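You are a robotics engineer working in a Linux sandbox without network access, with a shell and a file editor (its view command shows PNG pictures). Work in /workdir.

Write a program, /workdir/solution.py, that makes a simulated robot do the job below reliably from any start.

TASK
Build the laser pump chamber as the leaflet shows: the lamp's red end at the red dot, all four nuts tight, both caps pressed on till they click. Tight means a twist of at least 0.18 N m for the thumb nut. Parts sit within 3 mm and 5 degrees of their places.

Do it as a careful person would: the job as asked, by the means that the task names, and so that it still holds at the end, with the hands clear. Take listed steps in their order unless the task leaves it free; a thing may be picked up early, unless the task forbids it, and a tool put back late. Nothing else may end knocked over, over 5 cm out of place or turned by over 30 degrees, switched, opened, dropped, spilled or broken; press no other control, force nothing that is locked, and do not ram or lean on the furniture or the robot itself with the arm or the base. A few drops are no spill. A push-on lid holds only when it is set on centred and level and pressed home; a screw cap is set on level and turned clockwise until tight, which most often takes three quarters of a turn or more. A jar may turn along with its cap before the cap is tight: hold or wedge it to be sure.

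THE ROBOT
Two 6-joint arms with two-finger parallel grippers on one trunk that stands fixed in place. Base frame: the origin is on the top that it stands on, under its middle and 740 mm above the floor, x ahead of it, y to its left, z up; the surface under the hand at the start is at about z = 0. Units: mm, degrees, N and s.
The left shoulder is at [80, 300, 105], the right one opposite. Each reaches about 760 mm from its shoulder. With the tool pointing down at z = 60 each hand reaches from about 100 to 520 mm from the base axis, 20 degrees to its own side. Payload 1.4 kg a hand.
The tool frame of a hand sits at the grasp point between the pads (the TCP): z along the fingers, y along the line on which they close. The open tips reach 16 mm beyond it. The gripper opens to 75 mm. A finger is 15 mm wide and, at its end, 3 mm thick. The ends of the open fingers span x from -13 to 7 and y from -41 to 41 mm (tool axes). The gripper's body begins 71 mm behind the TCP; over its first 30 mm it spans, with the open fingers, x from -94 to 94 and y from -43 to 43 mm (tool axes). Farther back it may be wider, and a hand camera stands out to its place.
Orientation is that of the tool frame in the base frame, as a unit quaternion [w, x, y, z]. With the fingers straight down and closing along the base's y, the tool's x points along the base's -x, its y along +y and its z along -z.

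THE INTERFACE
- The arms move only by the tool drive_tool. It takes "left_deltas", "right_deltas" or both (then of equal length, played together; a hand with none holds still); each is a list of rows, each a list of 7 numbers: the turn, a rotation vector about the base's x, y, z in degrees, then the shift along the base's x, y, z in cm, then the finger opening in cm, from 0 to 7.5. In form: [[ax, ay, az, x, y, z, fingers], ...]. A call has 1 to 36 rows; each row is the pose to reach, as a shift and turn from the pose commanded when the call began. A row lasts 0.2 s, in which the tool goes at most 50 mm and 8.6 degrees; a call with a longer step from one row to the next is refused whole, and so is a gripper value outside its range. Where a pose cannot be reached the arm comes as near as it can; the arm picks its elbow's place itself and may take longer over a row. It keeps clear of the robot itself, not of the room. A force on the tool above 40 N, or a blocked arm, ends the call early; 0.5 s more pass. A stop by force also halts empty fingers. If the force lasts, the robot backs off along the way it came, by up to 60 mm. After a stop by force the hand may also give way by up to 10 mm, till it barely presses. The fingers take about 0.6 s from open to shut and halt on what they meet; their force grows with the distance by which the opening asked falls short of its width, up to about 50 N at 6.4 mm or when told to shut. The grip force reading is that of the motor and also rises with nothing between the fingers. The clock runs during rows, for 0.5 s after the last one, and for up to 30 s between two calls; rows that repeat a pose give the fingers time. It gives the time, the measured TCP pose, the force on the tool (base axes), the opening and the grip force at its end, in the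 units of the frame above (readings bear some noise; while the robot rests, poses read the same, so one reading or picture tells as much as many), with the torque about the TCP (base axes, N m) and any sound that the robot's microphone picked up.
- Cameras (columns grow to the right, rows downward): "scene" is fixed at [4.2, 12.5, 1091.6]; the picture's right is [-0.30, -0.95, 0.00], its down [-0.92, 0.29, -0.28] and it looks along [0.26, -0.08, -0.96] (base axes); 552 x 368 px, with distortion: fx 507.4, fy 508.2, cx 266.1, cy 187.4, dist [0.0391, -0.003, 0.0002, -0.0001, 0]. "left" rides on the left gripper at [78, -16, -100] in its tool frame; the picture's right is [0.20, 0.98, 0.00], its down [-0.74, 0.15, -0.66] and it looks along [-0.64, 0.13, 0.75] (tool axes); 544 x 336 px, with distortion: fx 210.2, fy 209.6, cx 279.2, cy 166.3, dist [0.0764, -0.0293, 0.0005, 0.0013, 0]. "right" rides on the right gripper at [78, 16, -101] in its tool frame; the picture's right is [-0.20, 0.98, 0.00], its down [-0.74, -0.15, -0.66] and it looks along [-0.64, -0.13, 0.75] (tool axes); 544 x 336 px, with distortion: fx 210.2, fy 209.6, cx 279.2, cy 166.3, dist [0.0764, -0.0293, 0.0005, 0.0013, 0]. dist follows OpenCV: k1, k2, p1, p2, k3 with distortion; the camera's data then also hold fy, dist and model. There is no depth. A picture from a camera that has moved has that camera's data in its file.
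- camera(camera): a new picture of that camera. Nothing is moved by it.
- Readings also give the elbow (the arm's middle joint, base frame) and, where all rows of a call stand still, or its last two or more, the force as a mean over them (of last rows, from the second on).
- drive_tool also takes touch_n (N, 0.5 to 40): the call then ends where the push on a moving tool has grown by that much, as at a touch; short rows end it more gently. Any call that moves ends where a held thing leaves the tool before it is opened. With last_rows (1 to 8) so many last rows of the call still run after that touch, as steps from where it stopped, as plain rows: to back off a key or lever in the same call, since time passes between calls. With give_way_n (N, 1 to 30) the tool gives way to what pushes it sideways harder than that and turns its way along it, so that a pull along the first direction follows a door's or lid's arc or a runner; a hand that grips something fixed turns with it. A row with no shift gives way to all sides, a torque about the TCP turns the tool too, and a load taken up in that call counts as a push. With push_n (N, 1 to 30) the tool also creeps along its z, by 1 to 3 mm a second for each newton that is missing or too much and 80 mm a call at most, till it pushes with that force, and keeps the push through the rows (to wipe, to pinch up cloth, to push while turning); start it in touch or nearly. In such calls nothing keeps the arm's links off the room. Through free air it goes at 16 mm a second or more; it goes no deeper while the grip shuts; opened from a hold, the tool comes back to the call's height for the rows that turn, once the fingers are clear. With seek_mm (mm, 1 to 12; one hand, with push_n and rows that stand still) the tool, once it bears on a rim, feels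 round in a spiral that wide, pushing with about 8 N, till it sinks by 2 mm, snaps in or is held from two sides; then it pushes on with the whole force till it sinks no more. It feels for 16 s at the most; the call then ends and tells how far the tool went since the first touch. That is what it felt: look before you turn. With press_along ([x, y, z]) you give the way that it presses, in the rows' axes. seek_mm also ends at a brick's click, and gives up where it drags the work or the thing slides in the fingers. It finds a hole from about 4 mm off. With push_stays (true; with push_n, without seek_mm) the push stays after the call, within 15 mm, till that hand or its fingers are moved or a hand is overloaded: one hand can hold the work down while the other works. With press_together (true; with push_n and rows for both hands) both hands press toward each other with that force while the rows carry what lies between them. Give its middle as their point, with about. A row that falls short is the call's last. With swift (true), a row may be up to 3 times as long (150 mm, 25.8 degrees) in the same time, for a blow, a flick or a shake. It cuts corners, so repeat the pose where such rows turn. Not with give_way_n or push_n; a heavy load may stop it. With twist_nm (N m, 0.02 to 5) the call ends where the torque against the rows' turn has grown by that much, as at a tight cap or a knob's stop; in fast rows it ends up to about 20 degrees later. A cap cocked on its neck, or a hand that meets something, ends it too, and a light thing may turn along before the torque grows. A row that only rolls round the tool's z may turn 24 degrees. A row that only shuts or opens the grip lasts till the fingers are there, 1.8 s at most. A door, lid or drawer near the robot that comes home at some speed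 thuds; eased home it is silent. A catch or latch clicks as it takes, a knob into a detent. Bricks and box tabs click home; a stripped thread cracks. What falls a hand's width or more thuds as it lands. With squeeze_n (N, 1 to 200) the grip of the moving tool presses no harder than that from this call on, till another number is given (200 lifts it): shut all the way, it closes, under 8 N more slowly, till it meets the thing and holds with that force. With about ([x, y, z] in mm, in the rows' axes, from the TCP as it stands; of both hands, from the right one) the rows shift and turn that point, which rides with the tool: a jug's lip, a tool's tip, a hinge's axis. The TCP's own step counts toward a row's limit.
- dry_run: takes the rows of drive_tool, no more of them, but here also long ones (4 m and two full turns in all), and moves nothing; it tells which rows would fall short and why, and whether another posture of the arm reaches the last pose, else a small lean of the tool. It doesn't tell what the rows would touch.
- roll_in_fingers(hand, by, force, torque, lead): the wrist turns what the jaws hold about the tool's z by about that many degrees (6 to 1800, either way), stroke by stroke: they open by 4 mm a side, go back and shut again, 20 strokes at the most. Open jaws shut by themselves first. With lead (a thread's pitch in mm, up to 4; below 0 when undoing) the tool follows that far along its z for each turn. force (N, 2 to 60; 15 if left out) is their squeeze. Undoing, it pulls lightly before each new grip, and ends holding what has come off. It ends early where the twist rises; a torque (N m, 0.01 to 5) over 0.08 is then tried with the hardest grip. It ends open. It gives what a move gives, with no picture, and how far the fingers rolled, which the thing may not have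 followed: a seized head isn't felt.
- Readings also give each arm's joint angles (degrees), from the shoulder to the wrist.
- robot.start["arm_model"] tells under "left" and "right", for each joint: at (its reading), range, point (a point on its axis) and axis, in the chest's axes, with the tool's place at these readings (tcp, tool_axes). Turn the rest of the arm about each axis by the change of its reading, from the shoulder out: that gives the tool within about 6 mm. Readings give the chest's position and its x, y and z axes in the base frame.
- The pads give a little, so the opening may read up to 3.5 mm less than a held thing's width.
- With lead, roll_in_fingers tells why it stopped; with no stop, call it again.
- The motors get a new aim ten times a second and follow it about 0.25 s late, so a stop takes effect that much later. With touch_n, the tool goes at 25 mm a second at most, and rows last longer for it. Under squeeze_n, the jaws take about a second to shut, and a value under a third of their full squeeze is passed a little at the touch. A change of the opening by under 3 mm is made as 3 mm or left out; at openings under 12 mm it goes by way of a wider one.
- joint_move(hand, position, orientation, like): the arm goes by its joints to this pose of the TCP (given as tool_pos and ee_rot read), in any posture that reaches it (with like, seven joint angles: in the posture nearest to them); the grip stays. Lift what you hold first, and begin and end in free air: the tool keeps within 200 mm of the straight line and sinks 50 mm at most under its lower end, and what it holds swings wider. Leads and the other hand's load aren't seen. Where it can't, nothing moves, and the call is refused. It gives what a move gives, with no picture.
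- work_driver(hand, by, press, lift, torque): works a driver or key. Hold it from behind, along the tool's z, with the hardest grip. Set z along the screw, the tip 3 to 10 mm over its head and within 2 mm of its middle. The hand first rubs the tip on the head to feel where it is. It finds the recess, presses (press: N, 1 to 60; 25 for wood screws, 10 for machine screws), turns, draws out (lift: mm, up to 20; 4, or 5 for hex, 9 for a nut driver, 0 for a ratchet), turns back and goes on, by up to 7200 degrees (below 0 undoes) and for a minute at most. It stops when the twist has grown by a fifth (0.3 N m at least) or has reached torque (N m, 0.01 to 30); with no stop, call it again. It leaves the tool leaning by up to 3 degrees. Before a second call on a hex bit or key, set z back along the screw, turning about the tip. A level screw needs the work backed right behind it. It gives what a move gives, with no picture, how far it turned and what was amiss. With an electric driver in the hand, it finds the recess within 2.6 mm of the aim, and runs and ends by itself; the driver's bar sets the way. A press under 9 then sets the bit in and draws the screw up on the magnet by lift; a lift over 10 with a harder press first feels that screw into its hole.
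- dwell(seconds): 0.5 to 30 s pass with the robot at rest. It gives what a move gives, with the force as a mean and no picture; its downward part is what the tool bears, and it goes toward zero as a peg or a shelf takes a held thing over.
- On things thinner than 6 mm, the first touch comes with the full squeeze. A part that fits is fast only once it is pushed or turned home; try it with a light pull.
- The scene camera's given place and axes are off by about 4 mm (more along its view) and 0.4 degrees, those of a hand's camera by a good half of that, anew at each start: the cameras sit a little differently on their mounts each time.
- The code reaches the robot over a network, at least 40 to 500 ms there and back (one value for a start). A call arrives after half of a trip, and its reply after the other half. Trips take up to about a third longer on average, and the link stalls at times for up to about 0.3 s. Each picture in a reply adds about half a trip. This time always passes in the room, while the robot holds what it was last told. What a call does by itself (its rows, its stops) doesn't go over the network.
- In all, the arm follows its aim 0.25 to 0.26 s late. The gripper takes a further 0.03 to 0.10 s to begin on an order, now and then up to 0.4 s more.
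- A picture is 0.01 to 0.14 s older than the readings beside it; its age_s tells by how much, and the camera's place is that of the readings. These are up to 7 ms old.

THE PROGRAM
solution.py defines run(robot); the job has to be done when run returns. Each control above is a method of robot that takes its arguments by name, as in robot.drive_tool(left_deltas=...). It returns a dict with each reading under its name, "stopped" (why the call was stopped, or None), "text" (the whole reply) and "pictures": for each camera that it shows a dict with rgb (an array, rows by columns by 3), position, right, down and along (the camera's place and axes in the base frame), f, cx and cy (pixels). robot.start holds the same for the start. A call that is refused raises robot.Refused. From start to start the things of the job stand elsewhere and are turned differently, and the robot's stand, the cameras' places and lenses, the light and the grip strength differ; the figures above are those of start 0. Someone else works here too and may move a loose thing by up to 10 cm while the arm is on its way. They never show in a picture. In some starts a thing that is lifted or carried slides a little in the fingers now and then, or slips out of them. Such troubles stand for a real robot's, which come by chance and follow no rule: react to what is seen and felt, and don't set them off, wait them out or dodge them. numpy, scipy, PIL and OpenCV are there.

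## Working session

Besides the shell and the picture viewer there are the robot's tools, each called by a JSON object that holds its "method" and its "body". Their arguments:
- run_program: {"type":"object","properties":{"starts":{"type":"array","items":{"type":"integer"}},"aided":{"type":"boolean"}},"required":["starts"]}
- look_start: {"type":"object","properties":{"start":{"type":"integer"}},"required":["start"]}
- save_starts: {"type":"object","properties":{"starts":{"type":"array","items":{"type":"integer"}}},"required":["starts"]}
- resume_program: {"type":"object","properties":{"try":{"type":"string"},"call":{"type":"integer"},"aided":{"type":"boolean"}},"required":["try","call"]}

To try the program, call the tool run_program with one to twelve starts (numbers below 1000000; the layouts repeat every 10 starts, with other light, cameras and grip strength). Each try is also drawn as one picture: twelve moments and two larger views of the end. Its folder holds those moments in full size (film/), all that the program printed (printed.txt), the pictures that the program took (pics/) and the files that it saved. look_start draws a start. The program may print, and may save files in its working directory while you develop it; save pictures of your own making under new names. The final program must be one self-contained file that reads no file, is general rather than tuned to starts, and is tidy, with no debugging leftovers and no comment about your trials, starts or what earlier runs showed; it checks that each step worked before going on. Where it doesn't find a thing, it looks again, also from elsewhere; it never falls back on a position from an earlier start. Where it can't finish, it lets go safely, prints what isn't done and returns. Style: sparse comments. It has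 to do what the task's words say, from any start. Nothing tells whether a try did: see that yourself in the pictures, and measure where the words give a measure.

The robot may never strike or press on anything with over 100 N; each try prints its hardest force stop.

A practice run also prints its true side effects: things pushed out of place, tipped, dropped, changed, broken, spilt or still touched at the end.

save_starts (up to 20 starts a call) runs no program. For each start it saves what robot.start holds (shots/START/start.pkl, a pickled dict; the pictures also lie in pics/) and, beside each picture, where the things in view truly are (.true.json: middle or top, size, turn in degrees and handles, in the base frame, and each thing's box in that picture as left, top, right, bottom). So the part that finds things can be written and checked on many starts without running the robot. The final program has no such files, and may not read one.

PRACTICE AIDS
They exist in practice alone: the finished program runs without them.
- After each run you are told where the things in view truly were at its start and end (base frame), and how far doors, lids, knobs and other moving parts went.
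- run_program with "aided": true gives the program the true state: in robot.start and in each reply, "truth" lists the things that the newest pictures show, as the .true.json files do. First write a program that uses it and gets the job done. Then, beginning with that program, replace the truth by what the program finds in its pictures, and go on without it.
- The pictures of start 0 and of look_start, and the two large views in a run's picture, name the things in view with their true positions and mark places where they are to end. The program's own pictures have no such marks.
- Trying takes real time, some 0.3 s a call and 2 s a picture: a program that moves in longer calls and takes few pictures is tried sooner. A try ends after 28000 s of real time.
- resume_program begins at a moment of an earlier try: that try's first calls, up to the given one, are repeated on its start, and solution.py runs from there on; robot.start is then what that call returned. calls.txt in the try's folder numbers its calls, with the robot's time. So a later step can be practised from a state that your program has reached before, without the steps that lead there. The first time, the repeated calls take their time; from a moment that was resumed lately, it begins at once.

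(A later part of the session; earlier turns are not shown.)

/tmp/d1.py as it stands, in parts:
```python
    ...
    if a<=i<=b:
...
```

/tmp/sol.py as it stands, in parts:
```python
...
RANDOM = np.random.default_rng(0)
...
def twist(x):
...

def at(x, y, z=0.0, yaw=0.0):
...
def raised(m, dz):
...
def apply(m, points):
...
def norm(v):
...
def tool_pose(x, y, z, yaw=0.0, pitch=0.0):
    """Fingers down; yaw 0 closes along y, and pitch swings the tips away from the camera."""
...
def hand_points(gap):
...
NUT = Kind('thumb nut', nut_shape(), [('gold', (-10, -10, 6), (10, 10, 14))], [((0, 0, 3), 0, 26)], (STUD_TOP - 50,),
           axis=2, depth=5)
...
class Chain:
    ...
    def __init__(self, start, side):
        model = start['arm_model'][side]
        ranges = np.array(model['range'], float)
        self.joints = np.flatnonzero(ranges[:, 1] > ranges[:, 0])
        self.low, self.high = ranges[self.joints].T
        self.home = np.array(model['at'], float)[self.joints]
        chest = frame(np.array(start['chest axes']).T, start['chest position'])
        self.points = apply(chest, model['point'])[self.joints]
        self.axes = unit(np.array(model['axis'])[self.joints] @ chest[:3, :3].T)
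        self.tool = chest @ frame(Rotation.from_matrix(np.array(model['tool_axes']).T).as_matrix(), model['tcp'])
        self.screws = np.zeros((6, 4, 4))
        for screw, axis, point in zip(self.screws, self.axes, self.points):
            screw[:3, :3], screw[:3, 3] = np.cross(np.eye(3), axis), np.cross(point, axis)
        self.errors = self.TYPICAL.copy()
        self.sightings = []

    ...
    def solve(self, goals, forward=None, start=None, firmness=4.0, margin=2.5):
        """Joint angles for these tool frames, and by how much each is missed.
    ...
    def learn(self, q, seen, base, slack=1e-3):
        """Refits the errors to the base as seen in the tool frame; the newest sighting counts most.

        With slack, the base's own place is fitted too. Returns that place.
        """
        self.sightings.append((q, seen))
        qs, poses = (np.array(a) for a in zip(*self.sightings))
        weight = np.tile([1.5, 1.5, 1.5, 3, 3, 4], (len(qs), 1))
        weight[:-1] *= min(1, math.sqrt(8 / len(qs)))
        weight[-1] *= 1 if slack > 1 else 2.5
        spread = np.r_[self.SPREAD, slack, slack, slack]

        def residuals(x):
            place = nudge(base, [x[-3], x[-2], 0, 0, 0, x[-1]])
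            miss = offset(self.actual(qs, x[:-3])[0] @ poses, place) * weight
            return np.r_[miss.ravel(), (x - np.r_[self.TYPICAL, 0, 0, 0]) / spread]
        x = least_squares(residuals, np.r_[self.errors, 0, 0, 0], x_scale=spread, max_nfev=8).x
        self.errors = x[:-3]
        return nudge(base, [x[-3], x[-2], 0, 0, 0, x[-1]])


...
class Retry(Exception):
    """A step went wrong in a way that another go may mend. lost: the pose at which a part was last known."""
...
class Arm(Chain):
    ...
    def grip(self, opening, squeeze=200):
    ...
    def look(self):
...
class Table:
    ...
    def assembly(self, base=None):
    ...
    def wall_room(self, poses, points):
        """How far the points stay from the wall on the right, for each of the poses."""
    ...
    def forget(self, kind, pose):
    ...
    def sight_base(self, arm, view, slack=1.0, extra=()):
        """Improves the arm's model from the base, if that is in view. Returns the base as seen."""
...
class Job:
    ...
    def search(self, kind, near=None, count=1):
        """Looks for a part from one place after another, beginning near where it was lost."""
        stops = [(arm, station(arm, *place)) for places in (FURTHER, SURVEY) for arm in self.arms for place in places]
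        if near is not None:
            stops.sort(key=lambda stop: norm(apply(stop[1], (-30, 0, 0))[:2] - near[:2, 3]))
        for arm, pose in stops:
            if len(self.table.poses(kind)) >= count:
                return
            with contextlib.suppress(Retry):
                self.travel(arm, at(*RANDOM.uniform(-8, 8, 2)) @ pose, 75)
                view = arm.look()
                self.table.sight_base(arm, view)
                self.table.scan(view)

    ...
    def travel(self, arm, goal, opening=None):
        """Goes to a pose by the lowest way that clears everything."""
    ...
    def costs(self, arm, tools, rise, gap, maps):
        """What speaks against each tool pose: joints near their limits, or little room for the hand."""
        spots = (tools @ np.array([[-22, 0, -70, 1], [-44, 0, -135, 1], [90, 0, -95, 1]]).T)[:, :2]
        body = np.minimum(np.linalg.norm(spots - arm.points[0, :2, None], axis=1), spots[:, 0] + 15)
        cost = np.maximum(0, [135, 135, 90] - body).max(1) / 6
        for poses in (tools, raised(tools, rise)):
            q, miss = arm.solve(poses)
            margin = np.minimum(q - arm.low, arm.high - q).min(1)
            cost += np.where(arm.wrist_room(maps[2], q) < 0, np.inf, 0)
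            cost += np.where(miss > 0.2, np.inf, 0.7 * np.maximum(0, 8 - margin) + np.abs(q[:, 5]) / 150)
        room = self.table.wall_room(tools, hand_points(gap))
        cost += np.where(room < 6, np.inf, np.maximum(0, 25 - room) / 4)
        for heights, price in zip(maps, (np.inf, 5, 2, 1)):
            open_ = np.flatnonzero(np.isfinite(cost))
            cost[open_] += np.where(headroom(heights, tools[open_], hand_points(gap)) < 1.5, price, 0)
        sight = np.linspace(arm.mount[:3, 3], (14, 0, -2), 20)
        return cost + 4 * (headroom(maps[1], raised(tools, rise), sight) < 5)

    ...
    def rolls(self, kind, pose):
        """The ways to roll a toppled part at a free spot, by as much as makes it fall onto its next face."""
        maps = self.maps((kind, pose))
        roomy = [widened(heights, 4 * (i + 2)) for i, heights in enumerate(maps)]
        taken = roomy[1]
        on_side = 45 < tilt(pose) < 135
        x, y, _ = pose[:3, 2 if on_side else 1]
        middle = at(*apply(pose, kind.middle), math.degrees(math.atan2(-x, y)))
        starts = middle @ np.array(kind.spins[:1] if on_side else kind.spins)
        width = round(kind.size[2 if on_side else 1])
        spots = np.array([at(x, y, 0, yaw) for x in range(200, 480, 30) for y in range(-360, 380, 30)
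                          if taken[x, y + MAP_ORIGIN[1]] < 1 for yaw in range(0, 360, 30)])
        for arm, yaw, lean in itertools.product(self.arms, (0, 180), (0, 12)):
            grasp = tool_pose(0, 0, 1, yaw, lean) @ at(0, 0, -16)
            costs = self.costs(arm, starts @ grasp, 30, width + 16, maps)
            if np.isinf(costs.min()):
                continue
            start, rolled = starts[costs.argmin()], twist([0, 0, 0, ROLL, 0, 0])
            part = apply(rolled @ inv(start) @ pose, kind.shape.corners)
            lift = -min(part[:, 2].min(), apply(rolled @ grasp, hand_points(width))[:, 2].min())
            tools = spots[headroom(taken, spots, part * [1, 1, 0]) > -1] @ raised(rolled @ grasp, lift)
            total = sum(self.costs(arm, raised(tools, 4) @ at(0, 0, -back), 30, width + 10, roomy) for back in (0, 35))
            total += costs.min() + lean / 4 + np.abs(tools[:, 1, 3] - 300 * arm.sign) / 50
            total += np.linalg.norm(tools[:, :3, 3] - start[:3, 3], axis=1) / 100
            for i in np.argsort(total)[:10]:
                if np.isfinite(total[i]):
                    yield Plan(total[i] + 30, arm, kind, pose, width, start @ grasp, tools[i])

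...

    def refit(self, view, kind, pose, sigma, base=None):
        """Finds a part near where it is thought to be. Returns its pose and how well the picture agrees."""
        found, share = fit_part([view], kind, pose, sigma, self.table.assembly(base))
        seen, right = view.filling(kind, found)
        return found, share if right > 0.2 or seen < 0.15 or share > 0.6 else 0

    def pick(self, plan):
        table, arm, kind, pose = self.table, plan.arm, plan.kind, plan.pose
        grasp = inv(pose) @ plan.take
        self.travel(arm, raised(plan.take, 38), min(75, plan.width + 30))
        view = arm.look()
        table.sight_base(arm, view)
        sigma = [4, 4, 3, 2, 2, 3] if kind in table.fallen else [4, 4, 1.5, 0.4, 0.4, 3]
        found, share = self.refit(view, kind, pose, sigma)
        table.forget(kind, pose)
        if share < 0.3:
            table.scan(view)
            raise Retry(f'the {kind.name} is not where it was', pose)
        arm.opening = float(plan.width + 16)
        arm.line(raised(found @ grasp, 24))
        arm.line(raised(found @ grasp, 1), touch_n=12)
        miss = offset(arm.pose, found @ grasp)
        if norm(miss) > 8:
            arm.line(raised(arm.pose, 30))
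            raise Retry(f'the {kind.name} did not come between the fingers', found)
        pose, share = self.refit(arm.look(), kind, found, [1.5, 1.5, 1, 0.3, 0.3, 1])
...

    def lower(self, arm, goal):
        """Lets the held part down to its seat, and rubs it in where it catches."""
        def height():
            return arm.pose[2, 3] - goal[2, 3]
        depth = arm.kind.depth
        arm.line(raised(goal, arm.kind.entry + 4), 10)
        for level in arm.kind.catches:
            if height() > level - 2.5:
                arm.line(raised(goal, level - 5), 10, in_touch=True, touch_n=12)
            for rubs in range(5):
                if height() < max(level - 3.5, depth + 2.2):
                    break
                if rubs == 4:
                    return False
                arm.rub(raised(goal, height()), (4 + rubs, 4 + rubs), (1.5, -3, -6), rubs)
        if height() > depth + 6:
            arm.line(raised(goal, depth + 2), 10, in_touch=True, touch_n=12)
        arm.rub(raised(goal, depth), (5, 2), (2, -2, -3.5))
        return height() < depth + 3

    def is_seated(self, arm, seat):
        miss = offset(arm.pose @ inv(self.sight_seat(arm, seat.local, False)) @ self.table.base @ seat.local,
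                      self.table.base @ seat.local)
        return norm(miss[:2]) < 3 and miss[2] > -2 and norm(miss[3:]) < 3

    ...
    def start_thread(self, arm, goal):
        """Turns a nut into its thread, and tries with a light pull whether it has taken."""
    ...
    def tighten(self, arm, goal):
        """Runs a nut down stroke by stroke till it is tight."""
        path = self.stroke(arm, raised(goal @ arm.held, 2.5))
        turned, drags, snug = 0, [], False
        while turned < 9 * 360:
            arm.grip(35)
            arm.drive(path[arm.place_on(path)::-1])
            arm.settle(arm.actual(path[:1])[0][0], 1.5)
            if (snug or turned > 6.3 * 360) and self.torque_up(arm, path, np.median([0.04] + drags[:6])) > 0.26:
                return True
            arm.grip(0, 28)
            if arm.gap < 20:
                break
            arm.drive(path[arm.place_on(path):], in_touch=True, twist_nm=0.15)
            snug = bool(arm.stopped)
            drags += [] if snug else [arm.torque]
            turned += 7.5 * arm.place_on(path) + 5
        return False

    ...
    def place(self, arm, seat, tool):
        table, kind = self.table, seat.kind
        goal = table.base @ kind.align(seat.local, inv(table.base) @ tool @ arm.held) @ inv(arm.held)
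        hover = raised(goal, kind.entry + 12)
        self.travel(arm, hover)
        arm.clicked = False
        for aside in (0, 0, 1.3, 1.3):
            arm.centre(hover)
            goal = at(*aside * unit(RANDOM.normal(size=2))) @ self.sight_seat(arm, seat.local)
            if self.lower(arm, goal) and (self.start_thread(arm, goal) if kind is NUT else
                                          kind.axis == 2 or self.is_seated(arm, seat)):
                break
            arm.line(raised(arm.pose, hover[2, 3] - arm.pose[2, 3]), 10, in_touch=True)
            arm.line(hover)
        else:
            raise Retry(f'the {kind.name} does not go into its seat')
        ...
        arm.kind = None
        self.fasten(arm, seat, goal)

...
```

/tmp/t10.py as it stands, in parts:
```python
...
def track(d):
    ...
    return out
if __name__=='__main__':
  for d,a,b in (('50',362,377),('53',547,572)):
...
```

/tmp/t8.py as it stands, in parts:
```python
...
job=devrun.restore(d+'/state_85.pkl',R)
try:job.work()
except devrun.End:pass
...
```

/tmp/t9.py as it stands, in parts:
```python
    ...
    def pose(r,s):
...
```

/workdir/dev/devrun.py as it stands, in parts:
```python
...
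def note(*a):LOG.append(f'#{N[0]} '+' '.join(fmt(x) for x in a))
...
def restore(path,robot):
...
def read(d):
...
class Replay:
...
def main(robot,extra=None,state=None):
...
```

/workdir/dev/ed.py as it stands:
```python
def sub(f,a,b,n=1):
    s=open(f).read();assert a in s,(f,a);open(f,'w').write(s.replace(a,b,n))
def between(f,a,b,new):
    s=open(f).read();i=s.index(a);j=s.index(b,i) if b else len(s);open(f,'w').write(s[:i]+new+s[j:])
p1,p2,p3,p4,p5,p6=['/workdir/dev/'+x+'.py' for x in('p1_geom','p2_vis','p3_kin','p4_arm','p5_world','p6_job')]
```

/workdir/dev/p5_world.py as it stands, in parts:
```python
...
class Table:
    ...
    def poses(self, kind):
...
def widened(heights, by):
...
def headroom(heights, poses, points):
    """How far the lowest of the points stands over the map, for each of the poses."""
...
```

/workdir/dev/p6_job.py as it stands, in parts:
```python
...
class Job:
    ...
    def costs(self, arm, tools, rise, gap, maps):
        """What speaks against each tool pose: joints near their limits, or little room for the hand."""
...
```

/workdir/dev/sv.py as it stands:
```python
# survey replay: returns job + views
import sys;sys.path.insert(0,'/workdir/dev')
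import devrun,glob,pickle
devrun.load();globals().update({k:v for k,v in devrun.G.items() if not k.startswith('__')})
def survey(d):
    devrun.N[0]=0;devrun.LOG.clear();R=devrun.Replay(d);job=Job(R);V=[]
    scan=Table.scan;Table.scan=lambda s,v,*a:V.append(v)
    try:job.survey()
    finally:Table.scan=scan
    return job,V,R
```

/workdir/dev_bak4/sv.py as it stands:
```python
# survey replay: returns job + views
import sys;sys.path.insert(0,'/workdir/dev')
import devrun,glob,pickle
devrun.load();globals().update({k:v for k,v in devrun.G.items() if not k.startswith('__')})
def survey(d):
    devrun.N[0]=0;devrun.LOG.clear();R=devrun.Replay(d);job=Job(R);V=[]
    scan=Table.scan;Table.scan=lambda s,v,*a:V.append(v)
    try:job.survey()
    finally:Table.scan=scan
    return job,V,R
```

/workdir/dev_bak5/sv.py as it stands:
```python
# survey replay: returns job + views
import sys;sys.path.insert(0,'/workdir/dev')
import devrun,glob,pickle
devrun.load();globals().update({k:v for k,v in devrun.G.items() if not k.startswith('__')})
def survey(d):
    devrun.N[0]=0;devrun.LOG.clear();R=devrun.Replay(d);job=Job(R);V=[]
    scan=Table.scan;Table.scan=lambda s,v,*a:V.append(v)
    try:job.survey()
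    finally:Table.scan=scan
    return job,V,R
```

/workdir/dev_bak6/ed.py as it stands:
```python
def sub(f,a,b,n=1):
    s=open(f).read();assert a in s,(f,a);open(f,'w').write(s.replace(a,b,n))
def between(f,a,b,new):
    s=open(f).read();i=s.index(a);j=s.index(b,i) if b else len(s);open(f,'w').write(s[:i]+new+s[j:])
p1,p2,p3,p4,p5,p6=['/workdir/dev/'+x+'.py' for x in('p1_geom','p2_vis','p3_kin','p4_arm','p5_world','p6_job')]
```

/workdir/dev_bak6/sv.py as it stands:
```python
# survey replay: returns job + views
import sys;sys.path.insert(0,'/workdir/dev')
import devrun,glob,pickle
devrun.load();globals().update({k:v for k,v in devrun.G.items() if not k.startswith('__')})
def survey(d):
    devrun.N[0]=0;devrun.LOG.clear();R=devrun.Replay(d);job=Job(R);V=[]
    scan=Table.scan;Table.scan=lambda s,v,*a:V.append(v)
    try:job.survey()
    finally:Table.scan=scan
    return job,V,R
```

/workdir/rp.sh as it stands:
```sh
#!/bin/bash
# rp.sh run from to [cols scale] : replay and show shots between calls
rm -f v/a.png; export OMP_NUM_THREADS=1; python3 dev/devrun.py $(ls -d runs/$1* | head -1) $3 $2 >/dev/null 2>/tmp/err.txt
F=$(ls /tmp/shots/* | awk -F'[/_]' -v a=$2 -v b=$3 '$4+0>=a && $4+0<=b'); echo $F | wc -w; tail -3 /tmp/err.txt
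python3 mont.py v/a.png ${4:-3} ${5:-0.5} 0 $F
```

```bash
cd /workdir; cat > /tmp/t12.py <<'E'
exec(open('/tmp/t10.py').read().replace("if __name__=='__main__':","if 0:"))
O=track('runs/026_start50')
print([(o[0],round(float(o[2][3]),1),round(float(o[3][1:4].sum()),1),round(float(o[2][4])),round(float(o[2][5]))) for o in O if o[1]=='left' and o[2][3]+max(0,o[3][3])>80][:70])
E
OMP_NUM_THREADS=1 python3 /tmp/t12.py | tr -d ' '; python3 dev/z.py 026_start50 1.6 0 0 544 336 368
```

```text
[(22,81.6,-0.1,90,10),(366,79.1,3.8,90,-34),(367,80.2,5.0,90,-35),(369,80.4,3.3,90,-35),(371,79.8,5.2,91,-34),(374,79.0,2.4,90,-34),(527,82.8,0.1,70,-113),(528,83.5,-3.7,70,-113),(529,83.7,-0.2,70,-113),(530,83.5,0.5,70,-113),(533,47.5,28.6,97,22),(549,46.3,28.9,85,-11),(565,81.6,0.0,70,-112),(566,81.7,-0.1,70,-112),(570,82.2,-0.5,70,-113),(571,82.1,-0.2,70,-113),(576,81.6,-0.0,70,-113),(577,81.7,-0.1,70,-113),(580,81.3,0.3,70,-113),(581,81.9,0.1,70,-113),(585,80.7,0.3,70,-112),(586,80.8,0.0,70,-112),(601,82.0,-0.2,70,-113),(602,81.4,0.4,70,-113),(605,81.7,0.0,70,-113),(606,81.8,-0.1,70,-113),(609,82.1,-0.3,70,-113),(610,82.2,-0.3,70,-113),(613,81.7,-0.0,70,-113),(614,81.8,-0.0,70,-113),(617,81.6,0.0,70,-112),(618,81.7,-0.1,70,-113),(621,65.1,67.6,109,77),(780,81.6,2.4,93,-28),(781,81.8,2.0,94,-27),(783,81.2,-0.4,94,-28),(800,80.9,0.4,97,-101),(813,81.4,0.5,97,-101)]
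```

```bash
cd /workdir; cat > /tmp/t13.py <<'E'
import sys,re;sys.path.insert(0,'/workdir/dev')
import devrun,numpy as np
for s in (50,51,52,53,54,56):
    d=f'runs/026_start{s}';st,L=devrun.read(d);N=open(d+'/notes.txt').read();out=[]
    for m in re.finditer(r'#(\d+) EVENT None stopped in row (\d+) \((\w+) hand\): the torque.*\n#\d+ +stroke (\d+)',N):
        i,row,side,t=int(m[1]),int(m[2]),m[3],int(m[4])
        if t<1800:
            r=L[i-1][2];q=r[side+'_joint angles'];out.append(f"{side[0]} t{t} row{row}/{len(L[i-1][1][side+'_deltas'])} q6={q[6]:.0f} Mz={r[side+'_moment'][2]:.2f}")
    print(s,'; '.join(out))
E
python3 /tmp/t13.py; grep -h "  torque" runs/026_start5*/notes.txt | awk '{print $(NF-1),$NF}' | tr -d ']' | sort -n | tr '\n' ';'
```

```text
50 r t1567 row5/27 q6=-50 Mz=-0.02; r t110 row16/27 q6=24 Mz=-0.03; r t1552 row14/27 q6=12 Mz=-0.02; l t65 row10/27 q6=22 Mz=-0.06; l t160 row11/23 q6=-11 Mz=-0.06; l t1122 row27/27 q6=-112 Mz=0.02; l t162 row23/27 q6=-77 Mz=-0.05
51 r t1110 row21/27 q6=33 Mz=-0.06; r t1147 row26/27 q6=110 Mz=-0.06
52 r t620 row7/27 q6=-34 Mz=-0.07
53 r t1347 row27/27 q6=77 Mz=-0.04; l t87 row13/27 q6=-12 Mz=-0.03; l t412 row20/27 q6=-52 Mz=-0.10; l t990 row27/27 q6=-111 Mz=-0.05; l t1692 row18/27 q6=-44 Mz=-0.04; l t940 row24/27 q6=-88 Mz=-0.05
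54 r t170 row25/27 q6=89 Mz=-0.06; r t1775 row7/27 q6=-34 Mz=0.01; l t1167 row4/27 q6=61 Mz=-0.04; r t472 row13/27 q6=-0 Mz=-0.03
56 
-0.7 -0.2;-0.6 -0.5;-0.5 -0.1;-0.4 0.1;-0.2 0.2;-0.2 0.3;-0.1 -0.2;-0.1 -0.2;-0.1 -0.3;-0.1 -0.6;0.0 -0.1;0.0 -0.2;0.0 0.3;0.1 -0.1;0.1 -0.1;0.1 -0.1;0.1 -0.3;0.1 -0.6;0.1 0.0;0.1 0.1;0.1 0.1;0.1 0.6;0.1 0.7;0.2 -0.1;0.3 -0.1;0.3 0.0;0.4 -0.2;0.4 0.2;0.5 -0.4;1.7 2.6;2.2 1.7;2.6 3.6;2.7 2.7;3.0 2.9;3.1 3.6;3.2 3.2;3.2 3.3;3.2 3.5;3.2 3.7;3.2 3.8;3.3 3.3;3.3 3.4;3.3 3.4;3.3 3.5;3.3 3.5;3.3 3.6;3.3 3.7;3.3 4.0;3.3 4.6;3.4 3.8;3.4 3.9;3.4 3.9;3.5 3.7;3.6 3.4;3.6 4.2;3.6 5.1;3.7 3.4;3.7 3.5;3.7 3.5;3.8 3.3;3.8 3.4;3.8 3.6;3.8 3.7;3.9 3.5;3.9 5.0;4.0 4.2;4.4 4.0;
```

```bash
cd /workdir; n(){ awk -F'[# ]' -v a=$2 -v b=$3 '$2>=a&&$2<=b' runs/026_start$1/notes.txt | cut -c1-150; }; n 59 205 216;echo; n 59 240 282; echo; n 59 305 385 | grep -v loose
```

```text
#206   home [0.6 -0.1 -0.5 0.2 0.2 -0.0]
#207 hold arched reflector 0.77 [0.2 0.1 -0.0 -0.1 -0.1 -0.0] 53.80 Terr[-0.5 -0.6 -0.9]y-90t0
#207   seated [-0.2 -0.8 -0.7 0.5 0.2 -0.3]
#211 refit arched reflector 0.77 1.00 0.99 [0.3 1.5 0.8 -0.2 0.2 0.2] Terr[0.1 -0.4 0.1]y-90t0
#211 PLACED arched reflector 0.77 [0.3 1.5 0.8 -0.2 0.2 0.2] T[333.0 1.0 46.0]y-90t0
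#211 CHECKPOINT
#213 plan clamp 3.21 right 0.12 [-39.0 0.0 20.0] -7.68 -0.32
#215 refit clamp 0.58 0.82 0.94 [-0.9 1.8 -0.5 -0.0 0.1 -0.3] Terr[-2.4 -0.7 -0.7]y-97t0

#246 refit arched reflector 0.79 1.00 0.95 [-0.5 -1.8 -0.4 0.1 -0.0 0.1] Terr[0.2 -0.1 0.6]y-90t0
#246 PLACED arched reflector 0.79 [-0.0 -0.2 0.3 0.7 -0.3 0.3] T[333.0 -1.0 46.0]y-90t0
#247 plan clamp 9.88 right 7.99 [41.2 0.0 20.6] 168.95 179.68
#249 refit clamp 0.61 0.88 0.27 [1.2 1.9 1.8 0.0 0.1 0.3] Terr[-0.1 2.3 1.8]y-101t0
#252 refit clamp 0.51 0.85 0.57 [-0.6 -0.3 0.6 0.0 -0.0 -0.6] Terr[-0.7 2.0 2.4]y-101t0
#253 gripped [0.2 -0.6 -0.1 0.1 0.1 -0.2] [0.1 0.9 2.1 0.2 0.0 -0.9] 17.20
#255 hold clamp 0.69 [-0.2 -0.4 0.3 -0.2 -0.2 -0.2] 17.20 Terr[-0.7 2.6 2.5]y-100t1
#258 hold clamp 0.80 [0.6 0.9 0.1 0.3 -0.7 0.8] 17.20 Terr[1.6 -1.6 3.0]y-90t4
#260   down 35.20 [-0.2 0.2 -29.7 0.2 0.0 0.2]
#261   down 22.60 [-2.2 0.8 -23.5 0.1 1.2 0.2]
#262   rub 22.60 [0.3 0.2 -16.8 -0.1 0.3 0.0]
#264   home [-0.2 -0.2 -1.5 -0.5 0.7 0.0]
#265 hold clamp 0.60 [-0.0 -0.0 -0.0 -0.0 0.3 0.2] 17.20 Terr[1.3 -1.0 2.2]y-90t2
#265   seated [-0.7 -0.1 -2.7 -0.7 0.8 0.2]
#266   AGAIN Terr[1.3 -1.0 2.2]y-90t2
#270 hold clamp 0.80 [-0.0 -0.0 -0.2 0.1 1.0 -0.0] 17.20 Terr[0.8 -1.9 3.0]y-90t3
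#272   down 35.20 [-1.9 -3.1 -36.2 -0.8 0.7 0.0]
#273   rub 35.20 [-2.7 -0.8 -35.2 -0.8 1.0 0.2]
#274   rub 35.20 [-0.8 1.1 -30.6 -0.3 0.1 0.1]
#275   down 22.60 [-1.6 0.9 -24.1 -0.2 0.3 0.2]
#276   rub 22.60 [-0.2 0.6 -18.2 -0.1 0.1 0.1]
#278   home [-0.6 0.2 -1.5 -0.3 0.3 0.3]
#279 hold clamp 0.65 [0.1 -0.1 -0.1 -0.1 0.1 0.2] 17.20 Terr[1.0 -1.0 2.1]y-89t3
#279   seated [-0.8 0.3 -2.6 -0.4 0.4 0.5]
#280   AGAIN Terr[1.0 -1.0 2.1]y-89t3

#305 hold clamp 0.63 [-0.2 -0.1 0.1 -0.1 0.7 0.2] 17.20 Terr[1.2 -1.0 1.5]y-89t2
#305   seated [-0.4 0.1 -2.2 -0.6 0.9 0.2]
#306   AGAIN Terr[1.2 -1.0 1.5]y-89t2
#308 PRINT Trouble with the left clamp: the clamp does not go into its seat.
#314 plan arched reflector 3.94 right 0.73 [-0.0 0.0 30.0] 90.00 90.00
#317 refit arched reflector 0.81 1.00 0.95 [-0.1 -0.2 0.4 -0.2 -0.0 -0.1] Terr[-0.2 -0.1 0.5]y-90t0
#317 PLACED arched reflector 0.81 [-0.1 -0.4 0.7 0.4 -0.3 0.2] T[333.0 -1.0 46.0]y-90t0
#324 refit arched reflector 0.81 1.00 0.94 [-0.4 -0.5 -0.3 0.1 0.1 0.2] Terr[0.6 -1.1 0.7]y-90t0
#324 PLACED arched reflector 0.81 [-0.6 -0.9 0.4 0.6 -0.3 0.4] T[332.0 -1.0 46.0]y-90t0
#325 plan clamp 11.92 right 7.89 [41.2 0.0 20.6] 168.65 179.68
#327 refit clamp 0.59 0.87 0.24 [2.4 2.0 -0.5 -0.0 0.0 0.8] Terr[-0.3 2.0 1.8]y-101t0
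#330 refit clamp 0.51 0.85 0.50 [-0.3 -0.3 0.8 0.0 -0.0 -0.6] Terr[-0.6 1.7 2.6]y-101t0
#333 gripped [0.4 -0.2 0.4 -0.2 0.2 -0.3] [-0.4 -0.5 -0.6 0.2 -0.2 0.0] 17.20
#335 hold clamp 0.67 [0.5 -0.2 0.6 -0.2 -0.0 -0.1] 17.20 Terr[-0.1 1.3 1.9]y-101t1
#336 EVENT None stopped in row 6 (right hand): the held thing left the tool; the commanded pose is now the False
#336 PRINT Trouble with the left clamp: the clamp slipped out of the fingers.
#342 fallen 27 22 [np.float32(19.0), np.float32(62.0)] ['(3.28 0.22 [232.9 -81.9 9.5] 90.24)', '(2.62 0.18 [225.3 -87.0 0.3] 0.07)', '(2.30 0.15 [225.
#344 search clamp right [220.0 -60.0 125.0] 1
#346 plan clamp 35.37 left 0.00 [-0.0 17.0 9.0] -56.14 30.00
#348 refit clamp 0.50 1.00 0.97 [-0.2 -1.1 -0.2 -0.3 0.5 -0.0] Terr[-0.7 -0.4 0.3]y34t90
#351 refit clamp 0.60 1.00 0.98 [0.8 -0.1 1.0 -0.1 -0.1 0.3] Terr[0.1 -0.5 1.3]y34t90
#352 gripped [-0.5 -0.4 -0.7 -0.2 0.1 -0.1] [0.7 -0.7 1.6 -0.2 -0.2 0.5] 16.90
#354 hold clamp 0.68 [0.0 -0.1 -0.4 0.1 -0.2 0.0] 16.90 Terr[0.4 -0.7 2.1]y165t90
#355 lagging [-1.0 0.5 -5.1 -0.8 -0.1 0.1] [1.6 1.2 -0.6]
#358   set down [-0.9 -0.8 5.4 0.1 0.5 -0.1] [0.0 0.5 1.3]
#368 fallen 22 18 [] ['(12.21 0.53 [463.8 312.2 -3.0] 0.16)', '(12.21 0.53 [463.8 312.2 -3.0] 0.16)', '(12.21 0.53 [463.8 312.2 -3.0] 0.16)', '(10.38 
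#368   lies [463.8 312.2 -3.0] 0.16 Terr[-0.2 -0.8 -3.0]y-58t0
#369 plan clamp 3.99 left 4.84 [37.6 -0.0 20.4] 32.11 -0.32
#371 refit clamp 0.73 0.80 0.46 [1.3 1.5 -1.4 -0.3 -0.2 -0.3] Terr[1.0 0.7 -4.4]y-58t0
#374 refit clamp 0.61 0.87 0.78 [0.8 -0.8 0.3 0.1 -0.1 0.2] Terr[1.8 -0.1 -4.1]y-58t0
#377 gripped [0.2 0.1 0.7 -0.1 0.1 -0.0] [0.3 0.5 1.3 0.0 -0.2 0.2] 17.20
#379 hold clamp 0.75 [1.4 0.4 -0.1 0.3 -1.1 0.4] 17.20 Terr[1.4 0.2 -4.1]y-58t1
#382 hold clamp 0.69 [0.6 -0.7 0.6 -0.3 -1.3 -0.8] 17.20 Terr[0.5 -1.1 0.3]y-90t3
#384   down 35.20 [-0.9 1.3 -37.8 0.7 0.9 -0.0]
#385   rub 35.20 [0.9 0.5 -31.4 0.2 -0.1 -0.0]
```

```bash
cd /workdir; sed -i 's/^try:job.work()/def stop(*a):raise devrun.End()\nJob.free_hands=stop\ntry:job.work()/' /tmp/t8.py; OMP_NUM_THREADS=1 python3 /tmp/t8.py; ls runs/026_start58/film | head -20
```

```text
Trouble with the left saddle: the saddle cannot be gripped where it seems to lie.
[('saddle', array([ 199., -106.,    9.]), 90), ('blue cap', array([440.,  40.,  -1.]), 0), ('orange cap', array([449., 110.,  -0.]), 0)]
[[  -1.      0.     -0.06  198.78]
 [  -0.06   -0.      1.   -106.31]
 [   0.      1.      0.      9.24]
 [   0.      0.      0.      1.  ]]
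right 0 0 [0.6] [0.] [[ 48.   4. 123.  52.  87.  45.]] 3
right 0 12 [0.68] [0.] [[ 55.  -4. 130.  46.  97.  51.]] 3
right 180 0 [inf] [139.66] [[-50. -66. 172.  86.  64. 116.]] -177
right 180 12 [inf] [142.29] [[-51. -59. 171.  86.  70. 116.]] -177
left 0 0 [0.89] [0.] [[65. 38. 76. 65. 88. 67.]] 3
left 0 12 [0.96] [0.] [[70. 34. 82. 61. 99. 72.]] 3
left 180 0 [1.35] [0.] [[  77.   33.   84.   62.   88. -101.]] -177
left 180 12 [inf] [0.] [[  72.   35.   80.   68.   76. -107.]] -177
0
00_0s.png
01_22s.png
02_42s.png
03_60s.png
04_78s.png
05_101s.png
06_131s.png
07_158s.png
08_197s.png
09_231s.png
10_282s.png
11_319s.png
```

```bash
cd /workdir; cat > /tmp/t14.py <<'E'
exec(open('/workdir/dev/sv.py').read())
d='runs/026_start58';job=devrun.restore('/tmp/s58_0.pkl',devrun.Replay(d));tb=job.table;kind=SADDLE;pose=tb.poses(kind)[0]
maps=job.maps((kind,pose));roomy=[widened(h,4*(i+2)) for i,h in enumerate(maps)];taken=roomy[1]
x,y,_=pose[:3,2];start=at(*apply(pose,kind.middle),math.degrees(math.atan2(-x,y)));width=24
spots=np.array([at(x,y,0,yaw) for x in range(200,480,30) for y in range(-360,380,30) if taken[x,y+600]<1 for yaw in range(0,360,30)])
for arm,yaw,lean in itertools.product(job.arms,(0,180),(0,12)):
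    grasp=tool_pose(0,0,1,yaw,lean)@at(0,0,-16);rolled=twist([0,0,0,ROLL,0,0])
    part=apply(rolled@inv(start)@pose,kind.shape.corners)
    lift=-min(part[:,2].min(),apply(rolled@grasp,hand_points(width))[:,2].min())
    tools=spots[headroom(taken,spots,part*[1,1,0])>-1]@raised(rolled@grasp,lift)
    q,miss=arm.solve(raised(tools,4));empty=[np.zeros_like(m) for m in maps]
    f=lambda M,g:np.isfinite(sum(job.costs(arm,raised(tools,4)@at(0,0,-b),30,g,M) for b in (0,35))).sum()
    print(arm.side,yaw,lean,'lift',round(lift,1),round(-part[:,2].min(),1),len(tools),'ik',(miss<.2).sum(),'empty',f(empty,24),f(empty,34),'maps',f(maps,24),'roomy',f(roomy,24),f(roomy,34))
E
cp /tmp/s58.pkl /tmp/s58_0.pkl; OMP_NUM_THREADS=1 python3 /tmp/t14.py
```

```text
right 0 0 lift 14.8 14.8 576 ik 136 empty 66 0 maps 27 roomy 24 0
right 0 12 lift 15.6 14.8 576 ik 143 empty 76 0 maps 34 roomy 25 0
right 180 0 lift 14.8 14.8 576 ik 144 empty 96 0 maps 94 roomy 94 0
right 180 12 lift 15.6 14.8 576 ik 144 empty 107 0 maps 100 roomy 98 0
left 0 0 lift 14.8 14.8 576 ik 139 empty 97 0 maps 89 roomy 89 0
left 0 12 lift 15.6 14.8 576 ik 142 empty 109 0 maps 96 roomy 95 0
left 180 0 lift 14.8 14.8 576 ik 140 empty 105 0 maps 44 roomy 40 0
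left 180 12 lift 15.6 14.8 576 ik 155 empty 122 0 maps 60 roomy 47 0
```

```bash
cd /workdir; ./rp.sh 026_start53 549 568 2 0.62
```

```text
2
```

View /workdir/v/a.png

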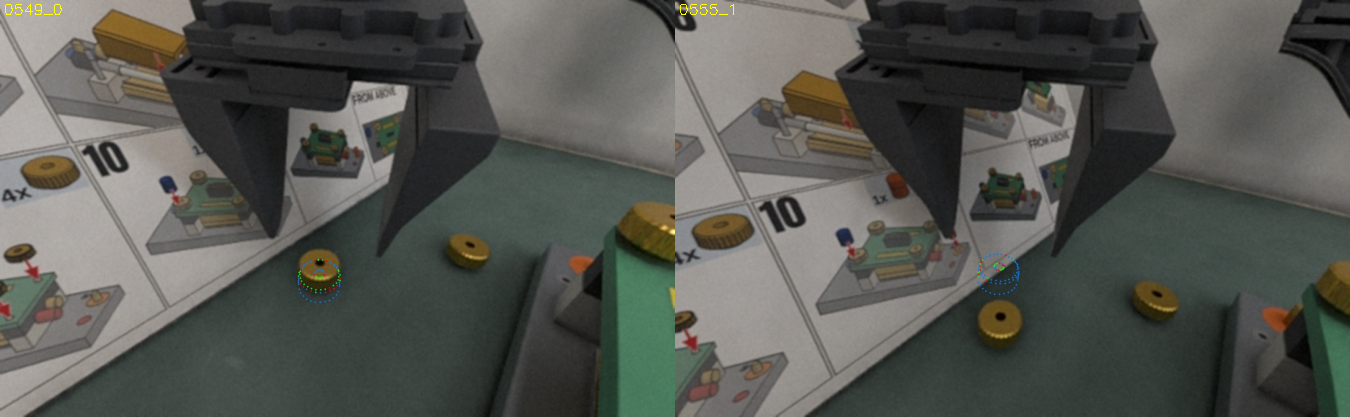

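```bash
cd /workdir; awk -F'[# ]' '$2>=51&&$2<=64' runs/026_start59/notes.txt | cut -c1-150; python3 dev/d1.py runs/026_start59 52 55 q | cut -c1-260;  python3 dev/d1.py runs/026_start50 779 781 q | cut -c1-260; grep -h lagging runs/026*/notes.txt | tr -d '[]' | awk '{d=sqrt($3*$3+$4*$4+$5*$5); if(d>7.5)print}'
```

```text
#51 search lamp left [300.0 360.0 125.0] 1
#51 world [333.0 -0.6 20.2] [539.0 -220.0 0.0 539.0 216.0 0.0] [('arched reflector', [471.0, 317.0, 0.0], 52), ('orange cap', [498.0, 118.0, -0.0], 0)
#51 CHECKPOINT
#52 plan saddle 2.64 right 0.26 [-0.0 0.0 23.0] -11.69 -0.32
#53 lagging [-2.8 15.3 4.2 1.9 2.2 0.7] [1.9 1.4 1.1]
#55 refit saddle 0.13 1.00 0.00 [-0.7 1.9 0.0 -0.1 0.0 -0.3] Terr[56.2 -30.9 -0.1]y-102t0
#55 PRINT Trouble with the right saddle: the saddle is not where it was.
#59 plan saddle 2.71 right 0.06 [0.0 0.0 23.0] 0.43 -0.32
#61 refit saddle 0.90 1.00 0.63 [-1.1 0.1 -0.4 0.0 0.1 -0.1] Terr[-1.1 -1.1 -1.6]y-89t0
#64 refit saddle 0.85 1.00 0.42 [0.9 0.2 0.5 0.1 -0.1 -0.1] Terr[-0.2 -0.9 -1.0]y-89t0
52 dry every row is in reach
53 drive_tool right 12 [-2.  -1.1 48.1 -0.7 12.9 -6.7  4.8] {} t 107.5 pos [ 220.6 -231.9   58.1] F [1.9 1.4 1.1] M [0.02, 0.01, -0.01] gap 47.6 q [ 18.4 -15.7   0.  132.6  59.1  93.4  32.9]  
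54 drive_tool right 2 [ 2.1  2.4  1.  -0.4  1.7  0.4  4.8] {} t 108.8 pos [ 216.7 -216.5   61.4] F [-0.4  0.  -1.5] M [0.0, 0.02, 0.02] gap 47.6 q [ 21.2 -13.5   0.  130.7  60.7  91.2  34.3]  
55 camera {'camera': 'right'}
779 dry left hand would fall short: row 10, 11, 12 (row 10: joint 6 at its end (1 is at the shoulder); short by 122.0 mm and 116.0 degrees; another posture of
780 drive_tool left 23 [   8.4    5.3 -104.2    8.1    2.6   -1.5    4.8] {} t 1995.9 pos [451.4 117.1  62.1] F [-4.7  2.3 -1. ] M [-0.05, -0.14, 0.03] gap 47.7 q [ 29.1  49.    0.   49.8  81.4  93.4 -27.5]  
781 drive_tool left 2 [ 1.4  1.6 -0.5 -1.   0.5 -0.2  4.8] {} t 1997.3 pos [441.9 121.7  54.9] F [ 2.5 -0.8 -0.6] M [-0.12, -0.18, 0.01] gap 47.7 q [ 29.3  48.8   0.   52.1  81.8  93.9 -27.5]  
#366 lagging -13.4 9.3 1.0 2.5 2.9 -0.7 2.4 -1.9 1.0
#375 lagging 8.9 -4.3 -0.5 1.5 -2.0 0.3 1.9 -0.3 0.3
#647 lagging 1.6 -10.4 -2.3 -1.6 0.5 -0.6 0.2 6.5 1.5
#780 lagging -8.8 4.6 -2.3 1.3 1.6 -0.4 -4.7 2.3 -1.0
#53 lagging -2.8 15.3 4.2 1.9 2.2 0.7 1.9 1.4 1.1
```

```bash
cd /workdir; cat > /tmp/e3.py <<'E'
exec(open('/workdir/dev/ed.py').read())
sub(p6,"30, width + 10, roomy)","30, width, roomy)")
sub(p6,"""                self.travel(arm, at(*RANDOM.uniform(-8, 8, 2)) @ pose, 75)
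""","""                aside = max(0, 30 - self.table.wall_room(pose[None], hand_points(75))[0])
                self.travel(arm, at(RANDOM.uniform(-10, 10), aside) @ pose, 75)
""")
sub(p6,"0.7 * np.maximum(0, 8 - margin) + np.abs(q[:, 5]) / 150)","0.7 * np.maximum(0, 8 - margin) + np.abs(q[:, 5]) / 150)\n            cost += np.maximum(0, 38 - q[:, 2]) / 6")
sub(p6,"What speaks against each tool pose: joints near their limits, or little room for the hand.","What speaks against each tool pose: joints near their limits, a straight elbow, or little room.")
sub(p3,"        self.low, self.high = ranges[self.joints].T\n","        self.low, self.high = self.ranges = ranges[self.joints].T\n")
sub(p3,"        self.errors = x[:-3]\n","""        self.errors = x[:-3]
        self.high = self.ranges[1] - np.eye(6)[3] * max(0, 1.4 * x[3] - 1)  # or the camera meets the forearm
""")
between(p6,"        self.travel(arm, raised(plan.take, 38), min(75","        table.forget(kind, pose)\n        if share < 0.3",'''        self.travel(arm, raised(plan.take, 38), min(75, plan.width + 30))
        sigma = np.array([4, 4, 3, 2, 2, 3] if kind in table.fallen else [4, 4, 1.5, 0.4, 0.4, 3])
        for slack in (1, 2):
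            view = arm.look()
            table.sight_base(arm, view, slack)
            found, share = self.refit(view, kind, pose, sigma * [slack, slack, 1, 1, 1, slack], tries=4 * slack ** 2)
            if share >= 0.3:
                break
''')
sub(p6,"def refit(self, view, kind, pose, sigma, base=None):","def refit(self, view, kind, pose, sigma, base=None, tries=4):")
sub(p6,"self.table.assembly(base))\n        seen, right","self.table.assembly(base), tries)\n        seen, right")
sub(p6,"def lower(self, arm, goal):","def lower(self, arm, goal, leeway):")
sub(p6,"return height() < depth + 3\n","return height() < depth + leeway + 0.8\n")
sub(p6,"def is_seated(self, arm, seat):","def is_seated(self, arm, seat, leeway):")
sub(p6,"norm(miss[:2]) < 3 and miss[2] > -2 and norm(miss[3:]) < 3","max(norm(miss[:2]), norm(miss[3:])) < leeway + 0.8 and miss[2] > -leeway")
sub(p6,"for aside in (0, 0, 1.3, 1.3):","for aside, leeway in ((0, 2.2), (0, 3.3), (1.3, 3.6), (1.3, 3.6)):")
sub(p6,"""            if self.lower(arm, goal) and (self.start_thread(arm, goal) if kind is NUT else
                                          kind.axis == 2 or self.is_seated(arm, seat)):""",
"""            if self.lower(arm, goal, leeway) and (self.start_thread(arm, goal) if kind is NUT else
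                                                  kind.axis == 2 or self.is_seated(arm, seat, leeway)):""")
sub(p6,"""            snug = bool(arm.stopped)
""","""            snug = bool(arm.stopped) or arm.torque > 0.2
""")
sub(p6,"turned > 6.3 * 360","turned > 5.9 * 360")
E
python3 /tmp/e3.py; python3 dev/build.py /tmp/sol.py; grep -h "stroke" runs/026_start5*/notes.txt | awk '{if($3>1700)printf "%d:%s ",$3,$4}' | cut -c1-1500; grep -n "seated" runs/026*/notes.txt | tr -d '[]' | awk '{print $5}' | sort -n | head -24 | tr '\n' ' '
```

```text
1636 lines; longest 129
1760:0.09 1952:0.04 2092:-0.21 1745:0.05 1840:-0.03 2032:0.00 2105:-0.07 1892:0.10 2085:0.14 2097:-0.10 1702:0.05 1895:0.03 2072:-0.18 1880:0.01 2072:0.25 2265:0.10 2450:0.01 1732:0.01 1925:0.02 2072:-0.10 1775:0.04 1952:0.01 2130:0.33 2307:0.25 1725:0.04 1910:-0.03 2072:-0.04 1732:-0.03 1925:0.01 2102:-0.18 1732:0.04 1925:0.08 2110:-0.13 1775:0.01 1967:-0.03 2092:-0.11 1732:0.08 1925:0.08 2080:-0.15 1732:0.05 1925:0.05 2117:0.16 2310:0.16 1885:0.02 2077:0.18 2097:-0.22 1710:0.01 1902:0.00 2095:0.20 2107:-0.23 1732:0.01 1925:0.08 2087:-0.27 1710:0.09 1902:0.06 2072:-0.04 1732:0.02 1775:0.01 1967:0.02 2077:-0.14 1745:0.00 1937:0.01 1950:-0.04 2075:-0.25 1820:0.02 2012:0.11 2085:-0.25 1732:0.04 1925:0.09 2072:-0.12 1732:0.04 1925:0.03 2117:0.20 2310:0.32 1857:0.08 2050:0.03 2242:0.29 2315:0.00 1835:0.05 2027:0.00 2085:-0.09 1732:0.02 1925:0.02 2117:0.06 2310:0.08 1732:0.01 1925:0.06 2057:-0.15 2092:-0.11 1732:0.04 1925:0.11 2072:-0.03 2115:-0.02 1732:0.02 1925:0.04 2117:0.15 2130:-0.12 1732:0.00 1925:0.01 2065:-0.13 1732:0.01 1925:0.00 2117:0.13 2310:0.21 1805:-0.01 1997:0.03 2077:0.00 1865:0.03 2057:0.03 2100:-0.12 1732:0.04 1925:0.02 2117:0.02 2137:-0.07 1732:0.00 1925:0.04 2095:-0.11 1787:0.00 1950:0.07 2112:0.02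 2147:-0.16 1732:0.01 1925:0.07 2117:0.18 2310:0.13 
-3.2 -2.7 -2.6 -2.5 -2.5 -2.2 -2.2 -2.0 -1.9 -1.9 -1.7 -1.6 -1.3 -1.3 -1.3 -1.2 -1.1 -1.0 -0.8 -0.7 -0.6 -0.6 -0.6 -0.5 
```

```bash
cd /workdir; sed -i 's/turned > 5.9 \* 360/turned > 5.7 * 360/' dev/p6_job.py; cat > dev/x6.py <<'E'
# recovery test: let go of some parts on their way
DROPPED=set();RNG=[None]
_place,_play=Job.place,Arm.play
def place(self,arm,seat,tool):
    if RNG[0] is None:RNG[0]=np.random.default_rng(int(abs(self.robot.start['left_tool_pos'][0])*1000+abs(self.robot.start['right_tool_pos'][2])*10))
    if seat.name not in DROPPED:
        DROPPED.add(seat.name)
        if RNG[0].random()<0.3:arm.cut=RNG[0].random()**1.5
    _place(self,arm,seat,tool)
def play(self,path,*a,**k):
    f=getattr(self,'cut',None)
    if f is None or len(path)<6:return _play(self,path,*a,**k)
    self.cut=None;_play(self,path[:2+int(f*(len(path)-2))],*a,**k)
    kind,self.kind=self.kind,None;where=self.pose@self.held
    note('DROP',kind.name,f,where[:3,3]);self.grip(self.gap+4)
    raise Retry(f'test drop',where,fell=True)
Job.place,Arm.play=place,play
E
cat > solution.py <<'E'
import sys;sys.path.insert(0,'/workdir/dev')
import devrun
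def run(robot):devrun.main(robot,'/workdir/dev/x6.py')
E
OMP_NUM_THREADS=1 timeout 200 python3 dev/devrun.py runs/026_start57 110; tail -3 /tmp/notes.txt | cut -c1-150
```

```text
#106   home [-0.1 0.7 -1.1 0.3 0.3 -0.1]
#107 hold flat reflector 0.49 [-0.3 0.1 -0.3 -0.2 0.6 -0.4] 53.70 Terr[0.0 -0.2 -0.8]y-90t0
#107   seated [-0.5 0.7 -1.9 -0.2 0.4 -0.5]
```

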